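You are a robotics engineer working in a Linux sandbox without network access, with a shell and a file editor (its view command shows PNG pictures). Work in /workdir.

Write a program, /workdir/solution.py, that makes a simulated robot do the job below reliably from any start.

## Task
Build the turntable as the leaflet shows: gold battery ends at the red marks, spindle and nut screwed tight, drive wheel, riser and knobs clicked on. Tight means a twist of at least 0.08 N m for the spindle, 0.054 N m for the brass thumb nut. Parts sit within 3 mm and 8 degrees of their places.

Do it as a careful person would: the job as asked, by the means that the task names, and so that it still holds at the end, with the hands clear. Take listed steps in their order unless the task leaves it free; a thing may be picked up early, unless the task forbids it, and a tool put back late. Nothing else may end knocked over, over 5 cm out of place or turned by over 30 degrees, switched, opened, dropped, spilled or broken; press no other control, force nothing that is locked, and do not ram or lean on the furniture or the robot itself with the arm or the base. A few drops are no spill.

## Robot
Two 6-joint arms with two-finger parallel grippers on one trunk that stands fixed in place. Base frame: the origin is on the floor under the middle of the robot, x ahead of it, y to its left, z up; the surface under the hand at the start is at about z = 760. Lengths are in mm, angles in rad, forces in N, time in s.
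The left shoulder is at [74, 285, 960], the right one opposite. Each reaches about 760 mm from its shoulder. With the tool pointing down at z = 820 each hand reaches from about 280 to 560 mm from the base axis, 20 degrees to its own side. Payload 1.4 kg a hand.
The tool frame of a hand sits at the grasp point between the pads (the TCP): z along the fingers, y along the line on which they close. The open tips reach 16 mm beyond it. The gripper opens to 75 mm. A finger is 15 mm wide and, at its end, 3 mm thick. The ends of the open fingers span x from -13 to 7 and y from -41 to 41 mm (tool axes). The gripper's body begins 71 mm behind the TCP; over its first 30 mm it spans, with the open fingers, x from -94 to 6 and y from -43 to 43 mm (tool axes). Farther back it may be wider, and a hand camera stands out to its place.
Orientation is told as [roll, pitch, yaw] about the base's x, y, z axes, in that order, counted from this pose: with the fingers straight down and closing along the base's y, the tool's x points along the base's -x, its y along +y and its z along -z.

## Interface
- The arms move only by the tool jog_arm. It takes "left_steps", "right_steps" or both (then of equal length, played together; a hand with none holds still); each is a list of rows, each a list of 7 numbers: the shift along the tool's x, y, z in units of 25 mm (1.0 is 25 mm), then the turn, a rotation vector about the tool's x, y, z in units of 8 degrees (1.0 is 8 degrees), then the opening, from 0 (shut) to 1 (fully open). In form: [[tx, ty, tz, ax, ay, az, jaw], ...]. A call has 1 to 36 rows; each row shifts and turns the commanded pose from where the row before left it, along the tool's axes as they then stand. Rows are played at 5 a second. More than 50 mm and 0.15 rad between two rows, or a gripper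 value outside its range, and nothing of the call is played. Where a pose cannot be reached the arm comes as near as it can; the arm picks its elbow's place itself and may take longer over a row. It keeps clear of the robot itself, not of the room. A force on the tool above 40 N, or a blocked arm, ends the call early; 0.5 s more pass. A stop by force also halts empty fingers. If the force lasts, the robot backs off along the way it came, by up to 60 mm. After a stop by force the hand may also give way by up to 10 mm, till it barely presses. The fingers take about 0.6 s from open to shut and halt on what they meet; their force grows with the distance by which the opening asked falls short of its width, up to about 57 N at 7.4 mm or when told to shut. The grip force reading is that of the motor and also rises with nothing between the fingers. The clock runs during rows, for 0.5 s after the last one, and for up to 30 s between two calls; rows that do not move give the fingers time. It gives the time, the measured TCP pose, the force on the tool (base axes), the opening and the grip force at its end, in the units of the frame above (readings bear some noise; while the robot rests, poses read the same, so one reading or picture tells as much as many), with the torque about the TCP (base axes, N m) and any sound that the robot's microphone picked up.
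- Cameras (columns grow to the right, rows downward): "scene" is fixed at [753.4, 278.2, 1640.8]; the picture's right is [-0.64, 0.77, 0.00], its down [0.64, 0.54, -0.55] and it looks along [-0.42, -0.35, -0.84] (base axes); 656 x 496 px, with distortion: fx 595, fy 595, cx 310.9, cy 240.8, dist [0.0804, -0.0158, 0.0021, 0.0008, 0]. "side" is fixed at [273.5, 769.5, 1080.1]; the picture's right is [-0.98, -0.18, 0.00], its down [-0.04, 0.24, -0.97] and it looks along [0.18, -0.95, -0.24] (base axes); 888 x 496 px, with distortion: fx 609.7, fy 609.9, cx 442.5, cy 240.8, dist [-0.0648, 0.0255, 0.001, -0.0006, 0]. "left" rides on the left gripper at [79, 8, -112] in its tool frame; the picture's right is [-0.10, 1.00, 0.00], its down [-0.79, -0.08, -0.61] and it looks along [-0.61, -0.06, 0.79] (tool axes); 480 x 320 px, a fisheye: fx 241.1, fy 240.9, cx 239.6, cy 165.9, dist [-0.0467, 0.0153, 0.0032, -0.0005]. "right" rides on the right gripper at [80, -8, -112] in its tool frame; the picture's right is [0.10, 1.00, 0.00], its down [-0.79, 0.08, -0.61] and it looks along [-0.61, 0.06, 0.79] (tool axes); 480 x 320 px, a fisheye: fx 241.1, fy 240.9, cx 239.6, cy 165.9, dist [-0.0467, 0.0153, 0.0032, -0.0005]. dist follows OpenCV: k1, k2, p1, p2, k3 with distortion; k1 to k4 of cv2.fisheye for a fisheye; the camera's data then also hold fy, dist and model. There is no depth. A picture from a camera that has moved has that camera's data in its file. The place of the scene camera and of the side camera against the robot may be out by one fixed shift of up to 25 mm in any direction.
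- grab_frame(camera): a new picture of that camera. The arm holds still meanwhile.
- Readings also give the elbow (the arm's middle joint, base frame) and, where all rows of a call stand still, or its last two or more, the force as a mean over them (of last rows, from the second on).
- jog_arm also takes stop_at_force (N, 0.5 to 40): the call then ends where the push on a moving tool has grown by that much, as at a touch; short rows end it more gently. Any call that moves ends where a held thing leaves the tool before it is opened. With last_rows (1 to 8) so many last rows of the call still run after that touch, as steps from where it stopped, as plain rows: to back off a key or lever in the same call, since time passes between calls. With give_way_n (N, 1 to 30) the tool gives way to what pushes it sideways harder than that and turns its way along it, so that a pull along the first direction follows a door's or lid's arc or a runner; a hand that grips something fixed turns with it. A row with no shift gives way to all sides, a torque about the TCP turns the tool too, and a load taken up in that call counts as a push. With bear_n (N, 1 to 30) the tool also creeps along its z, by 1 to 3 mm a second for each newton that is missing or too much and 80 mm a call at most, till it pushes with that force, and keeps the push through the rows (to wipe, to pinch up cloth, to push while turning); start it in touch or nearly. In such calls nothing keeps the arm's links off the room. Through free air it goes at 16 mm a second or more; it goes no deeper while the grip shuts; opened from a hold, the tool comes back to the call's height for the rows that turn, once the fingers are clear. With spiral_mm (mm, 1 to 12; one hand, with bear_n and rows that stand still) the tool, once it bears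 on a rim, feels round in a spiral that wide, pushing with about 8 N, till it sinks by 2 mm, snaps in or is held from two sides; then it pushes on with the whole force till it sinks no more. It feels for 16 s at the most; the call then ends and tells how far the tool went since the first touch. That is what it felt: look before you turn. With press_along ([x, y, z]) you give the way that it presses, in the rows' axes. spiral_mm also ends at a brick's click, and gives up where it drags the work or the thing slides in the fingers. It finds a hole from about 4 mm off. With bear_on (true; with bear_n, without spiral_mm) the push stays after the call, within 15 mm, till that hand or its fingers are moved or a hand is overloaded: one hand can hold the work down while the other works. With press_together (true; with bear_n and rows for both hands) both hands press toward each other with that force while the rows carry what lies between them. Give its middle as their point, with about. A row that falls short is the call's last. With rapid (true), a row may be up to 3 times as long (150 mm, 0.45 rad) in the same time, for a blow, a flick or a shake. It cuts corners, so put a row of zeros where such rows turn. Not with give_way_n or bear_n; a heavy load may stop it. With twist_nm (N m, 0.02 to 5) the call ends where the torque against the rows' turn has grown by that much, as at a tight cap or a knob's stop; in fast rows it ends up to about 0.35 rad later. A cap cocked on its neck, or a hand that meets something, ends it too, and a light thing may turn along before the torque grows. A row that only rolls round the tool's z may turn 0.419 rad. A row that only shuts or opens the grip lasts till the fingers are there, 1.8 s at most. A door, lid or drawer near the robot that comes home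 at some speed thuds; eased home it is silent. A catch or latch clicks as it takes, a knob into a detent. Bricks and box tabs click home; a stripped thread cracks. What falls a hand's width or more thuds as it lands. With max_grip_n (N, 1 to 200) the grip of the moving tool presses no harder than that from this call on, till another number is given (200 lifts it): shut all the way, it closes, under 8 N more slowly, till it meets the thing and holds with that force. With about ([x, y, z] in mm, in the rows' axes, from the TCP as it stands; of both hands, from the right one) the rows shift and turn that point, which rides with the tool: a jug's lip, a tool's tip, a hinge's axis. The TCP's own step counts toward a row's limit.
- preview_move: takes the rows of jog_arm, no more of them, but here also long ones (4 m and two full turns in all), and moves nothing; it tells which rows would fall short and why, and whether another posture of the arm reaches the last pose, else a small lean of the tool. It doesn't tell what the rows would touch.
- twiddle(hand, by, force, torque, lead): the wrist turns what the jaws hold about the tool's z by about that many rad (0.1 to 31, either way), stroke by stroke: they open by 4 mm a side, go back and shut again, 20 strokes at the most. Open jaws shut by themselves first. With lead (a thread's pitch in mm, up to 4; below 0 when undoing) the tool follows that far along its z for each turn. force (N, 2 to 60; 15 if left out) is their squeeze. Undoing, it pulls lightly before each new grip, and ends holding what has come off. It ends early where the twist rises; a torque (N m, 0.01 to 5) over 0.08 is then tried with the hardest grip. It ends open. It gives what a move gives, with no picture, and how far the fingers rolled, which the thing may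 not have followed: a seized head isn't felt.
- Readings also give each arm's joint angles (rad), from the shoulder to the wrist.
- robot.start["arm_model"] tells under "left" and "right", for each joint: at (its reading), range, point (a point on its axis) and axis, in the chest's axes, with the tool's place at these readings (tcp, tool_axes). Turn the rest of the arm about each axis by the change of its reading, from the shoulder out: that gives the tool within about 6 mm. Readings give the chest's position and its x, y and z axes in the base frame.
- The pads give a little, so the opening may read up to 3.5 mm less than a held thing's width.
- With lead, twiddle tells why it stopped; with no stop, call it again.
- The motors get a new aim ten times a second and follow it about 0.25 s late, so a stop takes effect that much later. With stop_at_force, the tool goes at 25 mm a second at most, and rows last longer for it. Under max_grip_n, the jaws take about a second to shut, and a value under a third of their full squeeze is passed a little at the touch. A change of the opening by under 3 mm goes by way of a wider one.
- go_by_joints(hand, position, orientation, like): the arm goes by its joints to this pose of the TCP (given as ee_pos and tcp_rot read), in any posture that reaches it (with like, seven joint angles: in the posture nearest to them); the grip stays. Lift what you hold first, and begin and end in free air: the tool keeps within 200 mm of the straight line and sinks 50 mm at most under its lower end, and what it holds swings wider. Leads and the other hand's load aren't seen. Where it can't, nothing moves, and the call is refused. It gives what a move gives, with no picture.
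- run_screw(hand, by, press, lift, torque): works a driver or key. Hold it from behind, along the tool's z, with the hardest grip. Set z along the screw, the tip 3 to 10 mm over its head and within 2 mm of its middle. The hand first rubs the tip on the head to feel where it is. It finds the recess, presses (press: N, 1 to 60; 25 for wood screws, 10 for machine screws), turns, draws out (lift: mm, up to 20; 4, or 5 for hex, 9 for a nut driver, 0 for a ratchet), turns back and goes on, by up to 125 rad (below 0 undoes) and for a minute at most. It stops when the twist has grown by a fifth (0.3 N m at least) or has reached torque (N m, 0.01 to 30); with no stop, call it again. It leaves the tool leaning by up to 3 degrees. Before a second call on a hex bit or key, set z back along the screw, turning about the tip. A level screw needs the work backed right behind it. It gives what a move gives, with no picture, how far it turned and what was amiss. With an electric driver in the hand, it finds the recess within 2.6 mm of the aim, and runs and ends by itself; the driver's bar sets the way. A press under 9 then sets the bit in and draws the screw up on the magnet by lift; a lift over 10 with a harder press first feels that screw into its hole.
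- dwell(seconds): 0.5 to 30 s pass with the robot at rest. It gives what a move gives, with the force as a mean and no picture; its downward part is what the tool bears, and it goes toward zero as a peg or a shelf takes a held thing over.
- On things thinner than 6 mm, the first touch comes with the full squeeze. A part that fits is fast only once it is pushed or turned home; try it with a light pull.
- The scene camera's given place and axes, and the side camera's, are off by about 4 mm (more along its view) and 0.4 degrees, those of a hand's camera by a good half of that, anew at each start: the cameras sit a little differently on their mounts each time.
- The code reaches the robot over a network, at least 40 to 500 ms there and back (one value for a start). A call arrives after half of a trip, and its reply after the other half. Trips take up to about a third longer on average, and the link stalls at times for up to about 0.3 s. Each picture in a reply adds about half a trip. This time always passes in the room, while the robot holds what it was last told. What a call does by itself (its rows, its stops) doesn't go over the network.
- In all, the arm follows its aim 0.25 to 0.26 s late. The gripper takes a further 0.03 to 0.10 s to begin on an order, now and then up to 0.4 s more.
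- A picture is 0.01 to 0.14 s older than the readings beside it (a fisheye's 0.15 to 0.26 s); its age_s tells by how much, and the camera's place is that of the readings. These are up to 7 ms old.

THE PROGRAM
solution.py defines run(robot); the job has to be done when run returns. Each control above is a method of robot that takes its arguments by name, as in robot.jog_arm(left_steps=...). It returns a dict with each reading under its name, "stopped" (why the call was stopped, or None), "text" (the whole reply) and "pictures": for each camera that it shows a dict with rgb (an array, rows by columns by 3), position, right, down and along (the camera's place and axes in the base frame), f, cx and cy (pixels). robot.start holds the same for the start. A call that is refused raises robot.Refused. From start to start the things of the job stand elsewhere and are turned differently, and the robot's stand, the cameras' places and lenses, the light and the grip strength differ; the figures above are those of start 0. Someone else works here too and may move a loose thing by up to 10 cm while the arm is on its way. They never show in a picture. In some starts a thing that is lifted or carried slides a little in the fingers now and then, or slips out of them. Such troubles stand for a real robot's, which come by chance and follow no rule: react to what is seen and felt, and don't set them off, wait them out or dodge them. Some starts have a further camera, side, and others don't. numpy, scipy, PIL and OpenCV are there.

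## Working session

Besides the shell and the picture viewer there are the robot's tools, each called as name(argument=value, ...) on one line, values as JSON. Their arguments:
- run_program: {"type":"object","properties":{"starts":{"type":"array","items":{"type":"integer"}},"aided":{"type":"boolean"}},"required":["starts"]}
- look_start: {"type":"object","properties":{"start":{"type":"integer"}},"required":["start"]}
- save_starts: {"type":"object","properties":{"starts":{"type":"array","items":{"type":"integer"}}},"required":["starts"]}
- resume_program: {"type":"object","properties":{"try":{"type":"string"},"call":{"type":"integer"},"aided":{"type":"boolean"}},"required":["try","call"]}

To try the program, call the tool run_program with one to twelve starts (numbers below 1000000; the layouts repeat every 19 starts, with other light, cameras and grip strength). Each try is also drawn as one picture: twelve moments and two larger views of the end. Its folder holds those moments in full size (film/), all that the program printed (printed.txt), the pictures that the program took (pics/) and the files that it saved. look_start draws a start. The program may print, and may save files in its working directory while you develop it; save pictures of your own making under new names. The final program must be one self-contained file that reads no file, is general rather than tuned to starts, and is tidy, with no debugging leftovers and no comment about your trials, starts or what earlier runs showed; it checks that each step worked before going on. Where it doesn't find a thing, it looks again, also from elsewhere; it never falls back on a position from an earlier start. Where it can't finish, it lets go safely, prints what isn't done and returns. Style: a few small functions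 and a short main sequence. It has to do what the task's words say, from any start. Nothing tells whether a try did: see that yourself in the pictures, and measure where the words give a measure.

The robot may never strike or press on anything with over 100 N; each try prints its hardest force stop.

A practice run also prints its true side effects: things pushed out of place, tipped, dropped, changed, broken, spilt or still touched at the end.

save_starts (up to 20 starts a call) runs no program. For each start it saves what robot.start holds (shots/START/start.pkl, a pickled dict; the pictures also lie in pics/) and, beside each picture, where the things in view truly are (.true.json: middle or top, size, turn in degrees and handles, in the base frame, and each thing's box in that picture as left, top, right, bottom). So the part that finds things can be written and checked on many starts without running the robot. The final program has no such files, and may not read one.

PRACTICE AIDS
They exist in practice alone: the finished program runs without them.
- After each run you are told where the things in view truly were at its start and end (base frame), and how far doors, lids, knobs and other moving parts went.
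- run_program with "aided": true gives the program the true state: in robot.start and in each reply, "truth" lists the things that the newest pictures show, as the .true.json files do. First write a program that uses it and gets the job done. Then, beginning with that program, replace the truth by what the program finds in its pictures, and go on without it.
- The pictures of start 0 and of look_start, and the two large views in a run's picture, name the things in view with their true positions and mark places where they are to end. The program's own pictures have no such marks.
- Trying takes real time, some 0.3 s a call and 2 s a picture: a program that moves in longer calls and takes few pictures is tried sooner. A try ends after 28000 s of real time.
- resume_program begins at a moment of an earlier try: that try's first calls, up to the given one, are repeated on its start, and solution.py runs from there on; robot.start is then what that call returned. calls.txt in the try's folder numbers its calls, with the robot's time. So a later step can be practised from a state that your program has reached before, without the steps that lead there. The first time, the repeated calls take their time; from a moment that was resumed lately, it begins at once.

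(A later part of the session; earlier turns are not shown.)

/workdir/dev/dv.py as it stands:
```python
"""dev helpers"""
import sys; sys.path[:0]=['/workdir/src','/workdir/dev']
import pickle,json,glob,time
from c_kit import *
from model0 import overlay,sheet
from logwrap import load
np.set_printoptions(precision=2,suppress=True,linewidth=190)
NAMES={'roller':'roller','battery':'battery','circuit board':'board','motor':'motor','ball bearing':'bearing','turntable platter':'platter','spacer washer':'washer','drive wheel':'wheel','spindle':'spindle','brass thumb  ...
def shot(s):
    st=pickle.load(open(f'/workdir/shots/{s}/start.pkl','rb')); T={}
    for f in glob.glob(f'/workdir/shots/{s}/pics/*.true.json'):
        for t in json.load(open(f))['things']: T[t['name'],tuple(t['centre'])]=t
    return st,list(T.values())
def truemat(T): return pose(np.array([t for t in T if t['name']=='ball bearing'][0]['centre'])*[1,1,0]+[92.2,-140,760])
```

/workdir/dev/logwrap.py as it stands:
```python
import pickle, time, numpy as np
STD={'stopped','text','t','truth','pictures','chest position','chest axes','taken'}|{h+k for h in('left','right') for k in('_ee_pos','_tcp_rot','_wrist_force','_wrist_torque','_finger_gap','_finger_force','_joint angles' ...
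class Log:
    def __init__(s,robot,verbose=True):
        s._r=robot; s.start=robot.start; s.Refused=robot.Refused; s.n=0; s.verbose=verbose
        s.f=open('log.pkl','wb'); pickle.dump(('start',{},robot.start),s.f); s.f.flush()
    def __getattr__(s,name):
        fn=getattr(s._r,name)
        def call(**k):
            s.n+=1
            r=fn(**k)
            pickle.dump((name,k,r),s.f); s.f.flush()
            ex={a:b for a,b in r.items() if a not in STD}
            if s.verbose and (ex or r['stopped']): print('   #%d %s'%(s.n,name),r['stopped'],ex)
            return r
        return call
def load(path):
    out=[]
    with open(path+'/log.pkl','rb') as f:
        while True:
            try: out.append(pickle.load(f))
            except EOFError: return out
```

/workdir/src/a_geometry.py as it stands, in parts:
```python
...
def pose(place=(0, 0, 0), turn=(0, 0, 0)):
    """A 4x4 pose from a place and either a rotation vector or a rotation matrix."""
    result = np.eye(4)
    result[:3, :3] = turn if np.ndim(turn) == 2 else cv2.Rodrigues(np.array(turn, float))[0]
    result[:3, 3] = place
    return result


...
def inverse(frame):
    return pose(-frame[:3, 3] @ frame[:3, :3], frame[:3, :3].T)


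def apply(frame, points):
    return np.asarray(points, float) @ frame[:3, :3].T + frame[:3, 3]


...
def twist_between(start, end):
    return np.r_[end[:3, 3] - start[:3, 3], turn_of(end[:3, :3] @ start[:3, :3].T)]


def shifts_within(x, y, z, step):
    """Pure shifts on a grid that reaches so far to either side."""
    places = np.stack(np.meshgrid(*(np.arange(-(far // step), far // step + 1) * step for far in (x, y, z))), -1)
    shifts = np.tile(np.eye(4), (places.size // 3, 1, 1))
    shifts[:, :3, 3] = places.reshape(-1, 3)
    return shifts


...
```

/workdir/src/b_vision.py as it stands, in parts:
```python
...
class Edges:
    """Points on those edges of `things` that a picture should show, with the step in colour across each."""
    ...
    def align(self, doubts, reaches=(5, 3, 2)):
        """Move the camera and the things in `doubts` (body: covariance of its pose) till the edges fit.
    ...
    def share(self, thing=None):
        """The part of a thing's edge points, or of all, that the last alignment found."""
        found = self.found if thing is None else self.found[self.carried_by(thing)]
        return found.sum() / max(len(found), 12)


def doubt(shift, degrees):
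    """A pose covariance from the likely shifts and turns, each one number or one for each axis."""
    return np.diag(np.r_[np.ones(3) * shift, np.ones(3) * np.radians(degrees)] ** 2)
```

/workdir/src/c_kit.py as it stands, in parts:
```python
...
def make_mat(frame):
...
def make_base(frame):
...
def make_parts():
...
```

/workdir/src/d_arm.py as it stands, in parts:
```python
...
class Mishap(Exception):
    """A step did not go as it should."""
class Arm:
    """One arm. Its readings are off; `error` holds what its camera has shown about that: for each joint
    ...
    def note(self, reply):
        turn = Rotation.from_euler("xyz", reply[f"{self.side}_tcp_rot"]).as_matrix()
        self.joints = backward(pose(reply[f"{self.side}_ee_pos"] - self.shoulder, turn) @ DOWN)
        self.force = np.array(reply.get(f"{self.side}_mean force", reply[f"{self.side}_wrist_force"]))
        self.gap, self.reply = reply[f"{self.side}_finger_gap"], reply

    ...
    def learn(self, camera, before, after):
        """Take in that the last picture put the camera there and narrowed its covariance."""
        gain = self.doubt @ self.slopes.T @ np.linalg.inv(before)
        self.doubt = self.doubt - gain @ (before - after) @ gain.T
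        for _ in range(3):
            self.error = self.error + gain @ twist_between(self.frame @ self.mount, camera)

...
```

```bash
cd /workdir; cat >> src/e_bench.py <<'E'


class Bench:
    """What is known of the table: the arms, the mat, the base and the parts."""

    def __init__(self, robot, mat_frame):
        self.arms = [Arm(robot, side) for side in ("left", "right")]
        self.mat, self.base = make_mat(mat_frame), make_base(mat_frame @ pose(16.6 * X))
        self.parts = make_parts()
        for part in self.parts:
            if part.stand is not None:
                part.frame = mat_frame @ part.stand

    def things(self, *but):
        """All whose place is known and that is in no hand."""
        return [thing for thing in (self.mat, self.base, *self.parts)
                if thing.local is not None and thing.carrier not in self.arms and thing not in but]

    def look(self, arm):
        """A picture from the hand's camera, placed by the kit that it shows; corrects the arm and the base."""
        picture, before = arm.picture()
        camera, base = picture.frame, self.base.frame
        for start in self.camera_guesses(picture):
            picture.frame, self.base.frame = start, base
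            edges = Edges(picture, self.things(), spacing=5)
            edges.align({picture: 4 * before}, (9, 6, 4))
            edges = Edges(picture, self.things())
            after = edges.align({picture: before, self.base: doubt((1, 1, 0), (0, 0, 1))})[picture]
            if edges.share() > 0.55:
                arm.learn(picture.frame, before, after)
                picture.share = edges.share()
                return picture
        picture.frame, self.base.frame = camera, base
        raise Mishap("the kit is not where the picture should show it")

    def camera_guesses(self, picture):
        """Where the camera may have been: as believed, or else turned so that the kit's edges match best."""
        believed = picture.frame
        yield believed
        picture.frame = believed
        turns = np.radians(shifts_within(15, 15, 7, 1)[:, :3, 3] * (1, 1, 2))
        motions = np.tile(np.eye(4), (len(turns), 1, 1))
        motions[:, :3, :3] = Rotation.from_rotvec(turns).as_matrix()
        motions = believed @ motions @ inverse(believed)
        scores = Edges(picture, self.things(), spacing=9).scores(motions, 2.5)
        for best in np.argsort(-scores)[:8]:
            yield inverse(motions[best]) @ believed
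E
cat > dev/t20.py <<'E'
from dv import *
from e_bench import *
class R:
    def grab_frame(s,camera): return s.cur
for d in('006_start12','006_start2','005_start12'):
    L=load('/workdir/runs/'+d); r=R(); r.start=st=L[0][2]
    B=Bench(r,truemat(st['truth'])); print(d); E={}
    tags={x[2]:x[0] for x in pickle.load(open('/workdir/runs/'+d+'/rec.pkl','rb'))} if '006' in d else {}
    for i,(n,k,rep) in enumerate(L):
        if n=='jog_arm':
            for a in B.arms:
                a.note(rep); a.opening=round(a.gap)
        if n=='grab_frame' and k['camera']!='scene':
            a=B.arms[k['camera']=='right']; r.cur=rep; f=a.frame; t0=time.time()
            try: p=B.look(a); sh=p.share
            except Mishap: sh=0
            e=twist_between(f,a.frame)*[1,1,1,57,57,57]; tag=tags.get(i-1,a.side); E.setdefault(tag,[]).append(e)
            if tag=='press' or len(E[tag])<4 or sh<.65: print(i,tag,a.side,'%.2f'%sh,e,'tip z %.1f'%(apply(a.frame,[0,0,16])[2]-769),a.force[2],'%.2fs'%(time.time()-t0))
    for t,e in E.items(): print(t,len(e),np.sqrt(np.mean(np.square(e[3:]),0)))
    for a in B.arms: print(np.degrees(a.error[:6]),a.error[12:18]*100,a.error[18:],np.array(a.mount_twists)[:,:3].T.round(1).tolist())
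E
cd dev; python3 t20.py
```

```text
006_start12
3 jaw right 0.75 [-3.85 -4.93  5.55 -1.57 -1.76 -2.87] tip z 242.4 -0.13 0.87s
5 jaw right 0.77 [-0.67  0.38 -0.04 -0.04 -0.07 -0.05] tip z 242.3 -0.04 0.11s
7 jaw right 0.77 [-0.25  0.26  0.17 -0.05 -0.04 -0.02] tip z 242.5 -0.07 0.11s
35 tri left 0.82 [-0.93 -1.54 -1.11 -0.04  0.13 -0.18] tip z 85.2 0.0 0.23s
39 tri left 0.83 [ 0.02  0.19  0.47  0.01 -0.04  0.05] tip z 84.8 -0.5 0.23s
43 tri left 0.84 [-0.14 -0.39 -0.33 -0.02 -0.05 -0.09] tip z 85.5 0.3 0.21s
109 dither0 left 0.84 [-0.33 -1.08 -0.14 -0.18  0.09 -0.18] tip z 87.0 0.3 0.14s
112 dither0 left 0.84 [-0.39 -0.56 -0.24  0.16 -0.07 -0.17] tip z 90.7 -0.4 0.11s
115 dither0 left 0.85 [-0.09  0.58  0.14  0.    0.05  0.21] tip z 89.6 0.3 0.11s
177 left left 0.83 [ 1.57 -2.68  0.78 -0.44 -0.19 -0.27] tip z 50.6 0.39 0.12s
179 press left 0.84 [-0.19 -0.04  0.11  0.04 -0.05  0.06] tip z 32.0 0.55 0.12s
182 press left 0.83 [-0.26  0.22 -0.25  0.03  0.02 -0.1 ] tip z 28.1 0.77 0.11s
185 press left 0.83 [ 0.02 -0.14  0.16  0.01 -0.06  0.02] tip z 24.2 0.97 0.12s
188 press left 0.84 [ 0.29 -0.14  0.21  0.04  0.09 -0.  ] tip z 19.8 0.76 0.12s
191 press left 0.84 [-0.37  0.23 -0.28 -0.12  0.05  0.03] tip z 16.2 1.14 0.12s
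194 press left 0.84 [ 0.17 -0.25 -0.08  0.03 -0.    0.  ] tip z 11.2 0.75 0.10s
197 press left 0.84 [-0.17  0.34  0.03 -0.03 -0.09  0.02] tip z 7.9 0.86 0.11s
200 press left 0.84 [ 0.28 -0.08  0.14  0.    0.05  0.01] tip z 4.2 0.95 0.11s
203 press left 0.84 [-0.31 -0.19 -0.01  0.02  0.02 -0.  ] tip z 0.6 2.65 0.11s
206 press left 0.84 [-0.3   0.37  0.94 -0.01  0.1   0.01] tip z 0.6 6.11 0.11s
209 press left 0.85 [-0.11  0.02  0.49 -0.01 -0.    0.01] tip z 0.6 8.34 0.12s
212 press left 0.85 [-0.    0.11  0.36 -0.02  0.02  0.01] tip z 0.6 11.69 0.13s
215 press left 0.85 [-0.1  -0.09  0.48 -0.01  0.01  0.01] tip z 0.6 14.13 0.15s
218 press left 0.84 [ 0.09 -0.06  0.39  0.11  0.01 -0.  ] tip z 0.6 16.96 0.13s
221 press left 0.85 [ 0.    0.01  0.41 -0.03 -0.06  0.01] tip z 0.5 20.06 0.12s
224 press left 0.84 [0.01 0.09 0.52 0.01 0.06 0.01] tip z 0.6 22.64 0.11s
jaw 14 [0.25 3.59 1.79 0.52 1.79 0.53]
tri 19 [0.18 0.37 0.28 0.07 0.06 0.08]
dither0 12 [0.3  0.46 0.14 0.05 0.05 0.11]
left 1 nan
press 16 [0.21 0.19 0.42 0.05 0.06 0.01]
[-0.4  -0.2   1.14  5.42 -0.88  2.14] [ 0.05 -0.27 -0.61  0.17 -1.43 -0.13] [27.72  4.52 -2.41] [[-1.4, -1.5, -1.4, -1.4, -1.5, -1.5, -1.5], [1.2, 1.0, 1.1, 1.1, 1.0, 1.0, 1.0], [3.1, 2.9, 2.9, 3.1, 3.0, 3.0, 3.0]]
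[-1.61 -0.51 -0.31 -1.77 -0.41 -1.4 ] [ 0.01 -0.   -0.    0.    0.   -0.  ] [-6.82  6.21  3.6 ] [[-4.6, -4.6], [-0.9, -1.0], [2.4, 2.4]]
006_start2
3 jaw right 0.82 [ 0.16  1.02 -0.87 -1.63 -1.04  2.18] tip z 203.2 -0.09 0.27s
5 jaw right 0.81 [ 0.01 -0.03  0.01  0.01  0.03  0.01] tip z 203.3 0.01 0.22s
7 jaw right 0.82 [-0.01  0.09 -0.11  0.01 -0.01 -0.01] tip z 203.1 -0.09 0.20s
35 tri left 0.82 [-1.19 -1.83 -0.78 -0.15  0.07 -0.39] tip z 90.0 -0.3 0.23s
39 tri left 0.83 [ 0.07 -0.05  0.02  0.06  0.06  0.02] tip z 88.5 -0.2 0.21s
43 tri left 0.83 [-0.02  0.33 -0.12  0.01  0.    0.1 ] tip z 88.6 0.0 0.22s
109 dither0 left 0.83 [-1.08 -1.94 -0.41 -0.01  0.02 -0.21] tip z 91.9 -0.1 0.18s
112 dither0 left 0.83 [ 0.67  0.83  0.2  -0.02 -0.02  0.2 ] tip z 97.0 -0.4 0.18s
115 dither0 left 0.83 [-0.11 -0.48 -0.06 -0.02  0.04 -0.18] tip z 93.7 -0.6 0.13s
177 left left 0.82 [ 0.95 -1.43  1.3  -0.26 -0.12 -0.24] tip z 49.7 0.42 0.13s
179 press left 0.83 [-0.45 -0.07 -0.19  0.08 -0.04 -0.  ] tip z 30.9 0.64 0.13s
182 press left 0.82 [-0.21  0.06  0.19 -0.09 -0.    0.01] tip z 27.1 0.61 0.12s
185 press left 0.83 [ 0.06 -0.17  0.03  0.03 -0.06  0.02] tip z 23.8 0.62 0.12s
188 press left 0.82 [-0.11  0.09  0.12 -0.    0.05 -0.11] tip z 20.6 0.65 0.11s
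191 press left 0.81 [ 0.13  0.14 -0.18 -0.03  0.    0.  ] tip z 15.1 0.72 0.12s
194 press left 0.82 [-0.14 -0.16  0.17  0.01 -0.06  0.02] tip z 11.5 0.67 0.11s
197 press left 0.82 [ 0.06  0.25 -0.01  0.02 -0.01  0.01] tip z 8.2 1.03 0.11s
200 press left 0.83 [-0.2  -0.15 -0.06  0.06  0.04  0.01] tip z 4.1 1.38 0.11s
203 press left 0.83 [ 0.41 -0.08 -0.23  0.   -0.04  0.02] tip z 0.3 0.4 0.11s
206 press left 0.82 [-0.3   0.11  0.52 -0.01  0.12  0.01] tip z -0.1 5.53 0.11s
209 press left 0.82 [-0.1   0.    0.1  -0.02 -0.    0.  ] tip z -0.1 7.19 0.11s
212 press left 0.82 [-0.11 -0.17  0.34 -0.03 -0.09  0.02] tip z -0.1 8.86 0.15s
215 press left 0.82 [-0.01  0.    0.32  0.   -0.02  0.  ] tip z -0.1 11.7 0.12s
218 press left 0.82 [-0.    0.    0.2  -0.01  0.    0.01] tip z -0.1 13.63 0.11s
221 press left 0.82 [ 0.1   0.01  0.11 -0.01  0.    0.  ] tip z -0.1 15.89 0.11s
224 press left 0.82 [-0.   -0.    0.29 -0.01  0.02  0.  ] tip z -0.1 18.15 0.12s
jaw 14 [0.16 1.37 0.27 0.65 0.05 0.39]
tri 19 [0.46 0.52 0.19 0.09 0.04 0.09]
dither0 12 [0.31 0.53 0.25 0.03 0.04 0.08]
left 1 nan
press 16 [0.17 0.12 0.24 0.02 0.05 0.03]
[-0.88 -1.    1.3   1.03  1.41 -1.07] [-0.35 -0.11 -0.32 -0.15 -0.25 -0.06] [ 9.03 -0.62 -2.08] [[-0.3, -0.3, -0.3, -0.2, -0.3, -0.2, -0.2], [0.2, 0.2, 0.2, 0.4, 0.4, 0.3, 0.4], [1.7, 1.8, 1.7, 1.5, 1.7, 1.4, 1.2]]
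[ 0.75  0.   -0.01 -0.26 -1.9   1.44] [ 0.  0. -0.  0.  0. -0.] [-1.61  3.75 -0.3 ] [[-0.5, -0.0], [0.3, 0.3], [3.2, 2.8]]
005_start12
3 left left 0.79 [2.03 8.14 0.01 1.53 5.76 1.58] tip z 166.2 -0.79 2.02s
5 left left 0.82 [ 0.04  0.32  0.75  0.02 -0.03  0.03] tip z 101.1 0.7 0.23s
7 left left 0.83 [ 0.57 -0.32 -0.4  -0.01 -0.13  0.13] tip z 62.2 -0.34 0.20s
27 left left 0.00 [ 0.34  1.04 -0.79 -0.06  0.16  0.12] tip z 27.1 1.79 2.38s
29 left left 0.00 [ 0.01  0.02 -0.01 -0.    0.    0.  ] tip z 48.9 0.28 2.62s
31 left left 0.59 [-3.15  6.38  0.05  0.02  0.08  7.32] tip z 45.4 0.13 1.84s
33 left left 0.00 [ 2.88 -5.11  0.28 -2.8  -0.39 -5.24] tip z 59.6 -0.33 2.73s
35 left left 0.61 [ 4.61 -1.89 -1.77  0.29 -0.83 -1.01] tip z 57.9 -0.1 0.18s
43 left left 0.63 [ 0.9   0.5  -0.23  0.25 -0.26  0.08] tip z 37.0 -0.46 0.09s
53 left left 0.00 [-0.19 -1.83 -0.77 -0.08  0.05 -0.19] tip z 172.2 -0.95 0.53s
55 left left 0.62 [ 0.28  2.28  0.45  0.78 -0.11 -0.15] tip z 100.9 0.68 0.06s
57 left left 0.00 [-0.47 -1.67 -0.57 -0.49  0.13  0.09] tip z 164.8 -1.31 0.56s
61 left left 0.00 [-0.24 -0.33 -0.93 -0.09  0.09  0.22] tip z 171.8 -0.96 0.59s
65 left left 0.00 [ 0.5   0.34 -1.27 -0.15 -0.08  0.65] tip z 178.6 -0.14 0.59s
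70 right right 0.81 [-0.7   5.08 -0.39  0.19 -2.   -2.87] tip z 176.4 -0.69 0.23s
72 right right 0.71 [-3.02  1.14 -1.67  0.25 -0.04  0.18] tip z 78.6 -0.75 0.23s
74 right right 0.65 [ 0.06  1.16 -0.22  0.04 -0.12 -0.11] tip z 69.4 0.0 0.17s
80 right right 0.62 [ 0.69  1.06 -0.6   0.5  -0.26  0.02] tip z 78.1 -0.31 0.13s
left 33 [1.77 2.11 1.45 1.03 0.75 1.72]
right 20 [1.63 2.19 2.91 0.67 0.35 0.27]
[ 0.18  1.03 -1.93  6.82 -0.67  1.64] [-1.72 -0.76  0.73 -2.28  1.31  0.49] [20.16  0.84 -7.13] [[-1.4, -1.4, -1.3, -1.4, -1.4, -1.6, -1.3], [1.0, 1.0, 0.8, 0.9, 0.9, 1.0, 1.2], [2.8, 2.8, 2.3, 2.4, 2.6, 2.9, 2.9]]
[ 0.43 -0.    0.05 -2.07 -0.97 -2.74] [-0.58  0.49  0.03 -0.69 -0.53  0.19] [-8.48 -1.24  1.24] [[-4.4, -4.5, -4.5, -4.5, -4.4, -4.4, -4.4], [-0.9, -0.8, -1.1, -0.9, -0.9, -0.9, -1.1], [2.6, 2.7, 2.7, 3.0, 3.3, 2.9, 2.5]]
numpy/_core/fromnumeric.py:3860: RuntimeWarning: Mean of empty slice.
  return _methods._mean(a, axis=axis, dtype=dtype,
numpy/_core/_methods.py:144: RuntimeWarning: invalid value encountered in scalar divide
  ret = ret.dtype.type(ret / rcount)
```

```bash
cd /workdir && ls -la . src dev runs && wc -l src/*.py
```

```text
.:
total 48
drwxr-xr-x  9 agent agent 4096 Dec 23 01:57 .
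drwxr-xr-x 22 root  root  4096 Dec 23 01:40 ..
drwxr-xr-x  3 agent agent 4096 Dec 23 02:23 dev
drwxr-xr-x  2 agent agent 4096 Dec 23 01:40 pics
drwxr-xr-x 11 agent agent 4096 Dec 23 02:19 runs
drwxr-xr-x 22 agent agent 4096 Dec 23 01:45 shots
-rw-r--r--  1 agent agent 1588 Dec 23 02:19 solution.py
drwxr-xr-x  2 agent agent 4096 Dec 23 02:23 src
drwxr-xr-x  3 agent agent 4096 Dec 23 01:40 start0
-rwxr-xr-x  1 agent agent  668 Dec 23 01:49 tile.py
drwxr-xr-x  2 agent agent 4096 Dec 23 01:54 v

dev:
total 165244
drwxr-xr-x 3 agent agent      4096 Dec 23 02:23 .
drwxr-xr-x 9 agent agent      4096 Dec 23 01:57 ..
-rw-r--r-- 1 agent agent      2990 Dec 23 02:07 P.pkl
drwxr-xr-x 2 agent agent      4096 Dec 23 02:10 __pycache__
-rw-r--r-- 1 agent agent      2949 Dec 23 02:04 ba.py
-rw-r--r-- 1 agent agent      1562 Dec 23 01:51 cam.py
-rw-r--r-- 1 agent agent       899 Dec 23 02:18 dv.py
-rw-r--r-- 1 agent agent      2229 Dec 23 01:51 kin.py
-rw-r--r-- 1 agent agent       628 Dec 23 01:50 kin0.py
-rw-r--r-- 1 agent agent      1100 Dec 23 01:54 logwrap.py
-rw-r--r-- 1 agent agent      6176 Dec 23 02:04 model0.py
-rw-r--r-- 1 agent agent      1153 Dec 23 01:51 simple.py
-rw-r--r-- 1 agent agent      1588 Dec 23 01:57 t1.py
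-rw-r--r-- 1 agent agent      1476 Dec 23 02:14 t10.py
-rw-r--r-- 1 agent agent       817 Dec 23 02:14 t11.py
-rw-r--r-- 1 agent agent       754 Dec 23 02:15 t12.py
-rw-r--r-- 1 agent agent      4180 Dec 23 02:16 t13.py
-rw-r--r-- 1 agent agent       684 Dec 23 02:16 t14.py
-rw-r--r-- 1 agent agent      1221 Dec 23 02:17 t15.py
-rw-r--r-- 1 agent agent       900 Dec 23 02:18 t16.py
-rw-r--r-- 1 agent agent      1030 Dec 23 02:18 t17.py
-rw-r--r-- 1 agent agent      1475 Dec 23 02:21 t18.py
-rw-r--r-- 1 agent agent       618 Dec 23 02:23 t19.py
-rw-r--r-- 1 agent agent       794 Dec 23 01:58 t2.py
-rw-r--r-- 1 agent agent      1207 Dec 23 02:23 t20.py
-rw-r--r-- 1 agent agent       713 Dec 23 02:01 t3.py
-rw-r--r-- 1 agent agent      1460 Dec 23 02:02 t4.py
-rw-r--r-- 1 agent agent       821 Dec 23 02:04 t5.py
-rw-r--r-- 1 agent agent      1252 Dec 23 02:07 t6.py
-rw-r--r-- 1 agent agent      1708 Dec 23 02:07 t7.py
-rw-r--r-- 1 agent agent       470 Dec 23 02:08 t8.py
-rw-r--r-- 1 agent agent       724 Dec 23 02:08 t9.py
-rw-r--r-- 1 agent agent 169067238 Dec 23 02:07 views12.pkl

runs:
total 44
drwxr-xr-x 11 agent agent 4096 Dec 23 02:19 .
drwxr-xr-x  9 agent agent 4096 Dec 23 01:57 ..
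drwxr-xr-x  4 agent agent 4096 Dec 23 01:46 002_start0
drwxr-xr-x  4 agent agent 4096 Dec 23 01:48 003_start0
drwxr-xr-x  4 agent agent 4096 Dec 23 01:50 004_start0
drwxr-xr-x  4 agent agent 4096 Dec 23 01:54 005_start12
drwxr-xr-x  4 agent agent 4096 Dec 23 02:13 006_start12
drwxr-xr-x  4 agent agent 4096 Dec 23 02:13 006_start2
drwxr-xr-x  4 agent agent 4096 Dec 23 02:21 007_start0
drwxr-xr-x  4 agent agent 4096 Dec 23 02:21 007_start5
drwxr-xr-x  4 agent agent 4096 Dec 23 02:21 007_start9

src:
total 56
drwxr-xr-x 2 agent agent 4096 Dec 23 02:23 .
drwxr-xr-x 9 agent agent 4096 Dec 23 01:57 ..
-rw-r--r-- 1 agent agent 8738 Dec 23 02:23 a_geometry.py
-rw-r--r-- 1 agent agent 9416 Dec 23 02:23 b_vision.py
-rw-r--r-- 1 agent agent 4302 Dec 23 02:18 c_kit.py
-rw-r--r-- 1 agent agent 8362 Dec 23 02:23 d_arm.py
-rw-r--r-- 1 agent agent 3516 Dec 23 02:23 e_bench.py
  206 src/a_geometry.py
  161 src/b_vision.py
   81 src/c_kit.py
  165 src/d_arm.py
   70 src/e_bench.py
  683 total
```

```bash
cd /workdir && cat src/a_geometry.py src/b_vision.py
```

```text
import functools

import cv2
import numpy as np
from scipy.linalg import block_diag
from scipy.spatial import ConvexHull
from scipy.spatial.transform import Rotation

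X, Y, Z = np.eye(3)


# ---------------------------------------------------------------- poses

def pose(place=(0, 0, 0), turn=(0, 0, 0)):
    """A 4x4 pose from a place and either a rotation vector or a rotation matrix."""
    result = np.eye(4)
    result[:3, :3] = turn if np.ndim(turn) == 2 else cv2.Rodrigues(np.array(turn, float))[0]
    result[:3, 3] = place
    return result


def spin(axis, degrees):
    return pose(turn=np.asarray(axis) * np.radians(degrees))


def inverse(frame):
    return pose(-frame[:3, 3] @ frame[:3, :3], frame[:3, :3].T)


def apply(frame, points):
    return np.asarray(points, float) @ frame[:3, :3].T + frame[:3, 3]


def turn_of(frame):
    return Rotation.from_matrix(frame[:3, :3]).as_rotvec()


def nudged(frame, twist):
    """The frame shifted by twist[:3] and turned about its own origin by twist[3:]."""
    return pose(frame[:3, 3] + twist[:3], pose(turn=twist[3:])[:3, :3] @ frame[:3, :3])


def twist_between(start, end):
    return np.r_[end[:3, 3] - start[:3, 3], turn_of(end[:3, :3] @ start[:3, :3].T)]


def shifts_within(x, y, z, step):
    """Pure shifts on a grid that reaches so far to either side."""
    places = np.stack(np.meshgrid(*(np.arange(-(far // step), far // step + 1) * step for far in (x, y, z))), -1)
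    shifts = np.tile(np.eye(4), (places.size // 3, 1, 1))
    shifts[:, :3, 3] = places.reshape(-1, 3)
    return shifts


def unit(vectors):
    return vectors / (np.linalg.norm(vectors, axis=-1, keepdims=True) + 1e-12)


# ---------------------------------------------------------------- solids

class Block:
    """The convex hull of some corners."""

    def __init__(self, corners, colour):
        self.corners, self.colour = np.array(corners, float), colour
        hull = ConvexHull(self.corners)
        self.planes = np.unique(hull.equations.round(7), axis=0)
        self.centre = self.corners.mean(0)
        self.radius = np.linalg.norm(self.corners - self.centre, axis=1).max()
        points, tangents = [], []
        creases = {tuple(sorted(set(hull.simplices[i]) & set(hull.simplices[j])))
                   for i, others in enumerate(hull.neighbors) for j in others
                   if hull.equations[i, :3] @ hull.equations[j, :3] < 0.9999}
        for a, b in self.corners[sorted(creases)]:
            count = int(np.linalg.norm(b - a) + 1.37)
            points.append(a + np.outer(np.arange(count) + 0.5, b - a) / count)
            tangents.append(np.tile(unit(b - a), (count, 1)))
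        self.points, self.tangents = np.vstack(points), np.vstack(tangents)

    def outline(self, eye):
        return self.points, self.tangents

    def hit(self, eye, rays):
        """How far each ray runs from the eye to the solid; infinite where it misses."""
        slope = rays @ self.planes[:, :3].T + 1e-12
        reach = -(self.planes[:, :3] @ eye + self.planes[:, 3]) / slope
        enter = np.where(slope < 0, reach, 0).max(1)
        leave = np.where(slope > 0, reach, np.inf).min(1)
        return np.where(enter < leave, enter, np.inf)

    def distance(self, points):
        return (points @ self.planes[:, :3].T + self.planes[:, 3]).max(1)


class Tube:
    """A cylinder along z through the point (x, y), with an optional bore."""

    def __init__(self, outer, bottom, top, colour, bore=0.0, x=0.0, y=0.0):
        self.outer, self.bore, self.colour = outer, bore, colour
        self.half = (top - bottom) / 2
        self.centre = np.array([x, y, (top + bottom) / 2])
        self.radius = np.hypot(outer, self.half)
        points, tangents = [], []
        for radius in filter(None, (outer, bore)):
            angles = np.linspace(0, 2 * np.pi, int(6 * radius + 8.37), endpoint=False)
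            ring = np.c_[np.cos(angles), np.sin(angles), 0 * angles]
            points += [self.centre + radius * ring + side * self.half * Z for side in (1, -1)]
            tangents += [np.cross(Z, ring)] * 2
        self.points, self.tangents = np.vstack(points), np.vstack(tangents)

    def outline(self, eye):
        away = eye - self.centre
        spread = np.arccos(min(1.0, self.outer / np.hypot(*away[:2])))
        count = int(2 * self.half + 1.37)
        heights = np.outer((2 * np.arange(count) + 1) / count - 1, self.half * Z)
        flanks = [self.centre + heights + self.outer * np.array([np.cos(angle), np.sin(angle), 0])
                  for angle in np.arctan2(away[1], away[0]) + np.array([spread, -spread])]
        return np.vstack([self.points, *flanks]), np.vstack([self.tangents, np.tile(Z, (2 * count, 1))])

    def hit(self, eye, rays):
        eye = eye - self.centre
        flat = rays[:, 0] ** 2 + rays[:, 1] ** 2 + 1e-12
        nearest = -(rays[:, :2] @ eye[:2]) / flat

        def chord(radius):
            return np.sqrt(np.maximum(nearest ** 2 - (eye[:2] @ eye[:2] - radius ** 2) / flat, 0))

        caps = (np.array([[self.half], [-self.half]]) - eye[2]) / (rays[:, 2] + 1e-12)
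        wall, hole = chord(self.outer), chord(self.bore)
        enter = np.maximum(caps.min(0), nearest - wall)
        enter = np.where(abs(enter - nearest) < hole, nearest + hole, enter)
        return np.where((0 < enter) & (enter < np.minimum(caps.max(0), nearest + wall)), enter, np.inf)

    def distance(self, points):
        points = points - self.centre
        out = np.hypot(points[:, 0], points[:, 1])
        wall = np.maximum(out - self.outer, self.bore - out) if self.bore else out - self.outer
        return np.maximum(wall, abs(points[:, 2]) - self.half)


def box(xs, ys, zs, colour, frame=np.eye(4)):
    return Block(apply(frame, [(x, y, z) for x in xs for y in ys for z in zs]), colour)


def span(middle, width):
    return middle - width / 2, middle + width / 2


class Thing:
    """Solids that move as one, on their own or riding on a carrier."""

    def __init__(self, name, solids, frame=np.eye(4)):
        self.name, self.solids, self.carrier, self.local = name, solids, None, frame
        self.centres = np.array([solid.centre for solid in solids])
        self.radii = np.array([solid.radius for solid in solids])

    @property
    def frame(self):
        return self.carrier.frame @ self.local if self.carrier else self.local

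    @frame.setter
    def frame(self, frame):
        frame = inverse(self.carrier.frame) @ frame if self.carrier else frame
        self.local = pose(frame[:3, 3], turn_of(frame))

    def ride_on(self, carrier):
        frame, self.carrier = self.frame, carrier
        self.frame = frame


def clearance(thing, frame, others, enough=15.0):
    """About how near a thing at that frame comes to the others, up to `enough`."""
    for other in others:
        relative = inverse(other.frame) @ frame
        apart = np.linalg.norm(apply(relative, thing.centres)[:, None] - other.centres, axis=2)
        for solid, near in zip(thing.solids, apart - thing.radii[:, None] - other.radii < enough):
            if near.any():
                points, back = apply(relative, solid.points[::3]), inverse(relative)
                for index in np.flatnonzero(near & (solid.distance(apply(back, other.centres)) < other.radii + enough)):
                    facing = other.solids[index]
                    enough = min(enough, facing.distance(points).min(), solid.distance(apply(back, facing.points[::4])).min())
    return enough


def trace(things, eye, rays):
    """Depth and colour of what each ray meets first; rays that meet nothing get the table's colour."""
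    depth, colour = np.full(len(rays), np.inf), np.tile(TABLE, (len(rays), 1))
    for thing in things:
        own_eye, own_rays = apply(inverse(thing.frame), eye), rays @ thing.frame[:3, :3]
        for solid in thing.solids:
            towards = solid.centre - own_eye
            margin = towards @ towards - solid.radius ** 2
            near = np.flatnonzero(own_rays @ towards > (np.sqrt(margin) if margin > 0 else -np.inf))
            if len(near):
                reach = solid.hit(own_eye, own_rays[near])
                first = reach < depth[near]
                depth[near[first]], colour[near[first]] = reach[first], solid.colour
    return depth, colour


# Red, green, blue and how far the brightness depends on what the surface mirrors.
TABLE, GREEN, WOOD = (122, 106, 86, 0.), (72, 112, 88, 0.), (150, 120, 78, 0.)
WHITE, BLACK, SLATE, GREY = (185, 185, 182, 0.), (32, 32, 34, 0.), (58, 58, 66, 0.), (72, 73, 78, 0.)
RED, ORANGE, YELLOW = (165, 40, 40, 0.), (195, 92, 35, 0.), (195, 158, 38, 0.)
BLUE, PINE = (45, 85, 170, 0.), (18, 70, 32, 0.)
BRASS, STEEL = (160, 118, 25, .5), (130, 130, 130, 1.)
from a_geometry import *


# ---------------------------------------------------------------- pictures

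class Picture:
    """A camera picture with its lens; `frame` is where the camera is believed to have been."""

    def __init__(self, data):
        self.focal = np.array([data["f"], data.get("fy", data["f"])])
        self.middle = np.array([data["cx"], data["cy"]])
        self.fisheye = data.get("model") == "fisheye"
        self.bend = np.array(data.get("dist", np.zeros(5)), float)
        axes = Rotation.from_matrix(np.transpose([data["right"], data["down"], data["along"]]))
        self.frame = self.told = pose(data["position"], axes.as_matrix())
        self.rgb = np.asarray(data["rgb"], np.float32)
        self.smooth = cv2.GaussianBlur(self.rgb, (0, 0), 0.6)
        self.blind, self.blurred = np.zeros(self.rgb.shape[:2], np.uint8), {}

    def pixels(self, points):
        x, y, z = np.moveaxis(apply(inverse(self.frame), points), -1, 0)
        k = self.bend
        if self.fisheye:
            out = np.hypot(x, y) + 1e-9
            angle = np.arctan2(out, z)
            scale = angle * np.polyval([*k[::-1], 1], angle ** 2) / out
            return np.stack([x * scale, y * scale], -1) * self.focal + self.middle
        x, y = x / np.maximum(z, 1), y / np.maximum(z, 1)
        out = np.minimum(x * x + y * y, 1.5)
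        scale = np.polyval([k[4], k[1], k[0], 1], out) + 2 * (k[2] * y + k[3] * x)
        return np.stack([x * scale + k[3] * out, y * scale + k[2] * out], -1) * self.focal + self.middle

    def shows(self, pixels):
        height, width = self.blind.shape
        column = np.clip(np.rint(pixels[..., 0]), 0, width - 1).astype(int)
        row = np.clip(np.rint(pixels[..., 1]), 0, height - 1).astype(int)
        inside = (column > 2) & (column < width - 3) & (row > 2) & (row < height - 3)
        if self.fisheye:
            inside &= np.hypot(column - width / 2, row - height / 2) < 0.49 * width
        return inside & (self.blind[row, column] == 0)

    def sample(self, pixels, image=None, method=cv2.INTER_CUBIC):
        """Colours at a two-dimensional array of pixel positions."""
        return cv2.remap(self.smooth if image is None else image, pixels.astype(np.float32), None,
                         method, borderMode=cv2.BORDER_REPLICATE)

    def slopes(self, blur):
        if blur not in self.blurred:
            image = cv2.GaussianBlur(self.rgb, (0, 0), blur)
            self.blurred[blur] = cv2.Sobel(image, -1, 1, 0) / 8, cv2.Sobel(image, -1, 0, 1) / 8
        return self.blurred[blur]

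    def cover(self, thing):
        """Leave out what this thing hides."""
        for solid in thing.solids:
            corners = self.pixels(apply(thing.frame, solid.points[::2]))
            cv2.fillConvexPoly(self.blind, cv2.convexHull(np.rint(corners).astype(np.int32)), 1)
        self.blind = cv2.dilate(self.blind, np.ones((7, 7), np.uint8))


class Edges:
    """Points on those edges of `things` that a picture should show, with the step in colour across each."""

    def __init__(self, picture, things, others=(), spacing=2.0):
        self.picture, self.things = picture, list(things)
        eye, everything = picture.frame[:3, 3], [*things, *others]
        outlines = [(number, *solid.outline(apply(inverse(thing.frame), eye)))
                    for number, thing in enumerate(things) for solid in thing.solids]
        self.owner = np.concatenate([np.full(len(points), number) for number, points, _ in outlines])
        self.local = np.vstack([np.stack([points, points + 0.1 * along], 1) for _, points, along in outlines])
        points, pixels, _ = self.lay()
        rays = unit(points[:, 0] - eye)
        across = np.cross(rays, unit(points[:, 1] - points[:, 0]))
        keep = np.flatnonzero(picture.shows(pixels) & (np.linalg.norm(across, axis=1) > 0.2))
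        keep = keep[trace(everything, eye, rays[keep])[0] > np.linalg.norm(points[keep, 0] - eye, axis=1) - 0.3]
        sides = rays[keep] + np.multiply.outer([-1.2, -0.1, 0.1, 1.2], unit(across[keep])) / picture.focal[0]
        colours = trace(everything, eye, unit(sides).reshape(-1, 3))[1].reshape(4, len(keep), 4)
        steps = np.linalg.norm(np.diff(colours, axis=0), axis=2)
        clean = np.flatnonzero((steps[1] > 15) & (np.maximum(steps[0], steps[2]) < 0.5 * steps[1]))
        clean = clean[np.unique(np.rint(pixels[keep[clean]] / spacing) @ (1, 4096), return_index=True)[1]]
        self.owner, self.local = self.owner[keep[clean]], self.local[keep[clean]]
        self.step = unit((colours[2] - colours[1])[clean, :3])
        self.shine = colours[1:3, clean, 3].max(0)

    def lay(self):
        """The edge points in the room (each with a neighbour along its edge), their pixels and pixel normals."""
        frames = np.array([thing.frame for thing in self.things])[self.owner]
        points = self.local @ frames[:, :3, :3].transpose(0, 2, 1) + frames[:, None, :3, 3]
        pixels = self.picture.pixels(points)
        return points, pixels[:, 0], unit((pixels[:, 1] - pixels[:, 0])[:, ::-1] * (-1, 1))

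    def likeness(self, slopes):
        """How well colour slopes (points by samples by colours) agree with the expected steps."""
        size = np.linalg.norm(slopes, axis=-1)
        agreed = np.maximum(np.einsum("ijk,ik->ij", slopes, self.step), 0)
        return np.maximum(agreed ** 2 / (size + 1e-6), size * self.shine[:, None] ** 2)

    def measure(self, pixels, normals, reach):
        """Offset along the normal to the best edge within reach, and that edge's strength."""
        offsets = np.arange(-reach - 1, reach + 1.01, 0.5)
        line = pixels[:, None] + offsets[:, None] * normals[:, None]
        aside = normals[:, None, ::-1] * (-0.6, 0.6)
        profile = (self.picture.sample(line + aside) + self.picture.sample(line - aside)) / 2
        score = self.likeness(profile[:, 2:] - profile[:, :-2])
        left, middle, right = score[:, :-2], score[:, 1:-1], score[:, 2:]
        offsets = offsets[2:-2]
        peaks = middle * ((middle >= left) & (middle > right))
        best = np.arange(len(pixels)), np.argmax(peaks * np.exp(-(offsets / reach) ** 2), axis=1)
        finer = 0.25 * (left[best] - right[best]) / (left[best] - 2 * middle[best] + right[best] - 1e-6)
        return offsets[best[1]] + np.clip(finer, -0.5, 0.5), peaks[best]

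    def align(self, doubts, reaches=(5, 3, 2)):
        """Move the camera and the things in `doubts` (body: covariance of its pose) till the edges fit.

        Gives the covariances that remain, and notes in `found` which edge points the picture bears out."""
        self.found = np.zeros(len(self.owner), bool)
        if len(self.owner) < 8:
            return doubts
        priors = [body.frame for body in doubts]
        spread, moved = block_diag(*doubts.values()), np.zeros(6 * len(doubts))
        for reach in reaches:
            points, pixels, normals = self.lay()
            offsets, strength = self.measure(pixels, normals, reach)
            shift = ((self.picture.pixels(points[:, :1] + np.eye(3) / 100) - pixels[:, None]) * normals[:, None]).sum(2)
            slopes = 100 * np.hstack([np.c_[shift, np.cross(points[:, 0] - body.frame[:3, 3], shift)]
                                      * self.carried_by(body)[:, None] for body in doubts])
            offsets = offsets + slopes @ moved
            for scale in (reach, reach / 2, reach / 4, reach / 4):
                weights = 4 * strength ** 2 / (strength ** 2 + 60) / (1 + ((offsets - slopes @ moved) / scale) ** 2) ** 2
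                remaining = np.linalg.solve(np.eye(len(moved)) + spread @ (slopes.T * weights) @ slopes, spread)
                moved = remaining @ slopes.T @ (weights * offsets)
            for body, prior, twist in zip(doubts, priors, moved.reshape(-1, 6)):
                body.frame = nudged(prior, twist)
        self.found = (abs(offsets - slopes @ moved) < 0.9) & (strength > 3)
        return {body: remaining[6 * i:6 * i + 6, 6 * i:6 * i + 6] for i, body in enumerate(doubts)}

    def carried_by(self, body):
        if body is self.picture:
            return np.full(len(self.owner), -1)
        return np.array([body in (thing, thing.carrier) for thing in self.things])[self.owner]

    def scores(self, motions, blur):
        """How well the edges match the blurred picture, from 0 to 1, after each of these motions."""
        if len(self.owner) < 8:
            return np.zeros(len(motions))
        points, _, normals = self.lay()
        pixels = self.picture.pixels((motions[:, :3, :3] @ points[:, 0].T).transpose(2, 0, 1) + motions[:, :3, 3])
        slopes = sum(self.picture.sample(pixels, image, cv2.INTER_LINEAR) * normal[:, None, None].astype(np.float32)
                     for image, normal in zip(self.picture.slopes(blur), normals.T))
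        strength = self.likeness(slopes) * self.picture.shows(pixels)
        return (strength / (strength + 8 / blur)).mean(0)

    def share(self, thing=None):
        """The part of a thing's edge points, or of all, that the last alignment found."""
        found = self.found if thing is None else self.found[self.carried_by(thing)]
        return found.sum() / max(len(found), 12)


def doubt(shift, degrees):
    """A pose covariance from the likely shifts and turns, each one number or one for each axis."""
    return np.diag(np.r_[np.ones(3) * shift, np.ones(3) * np.radians(degrees)] ** 2)
```

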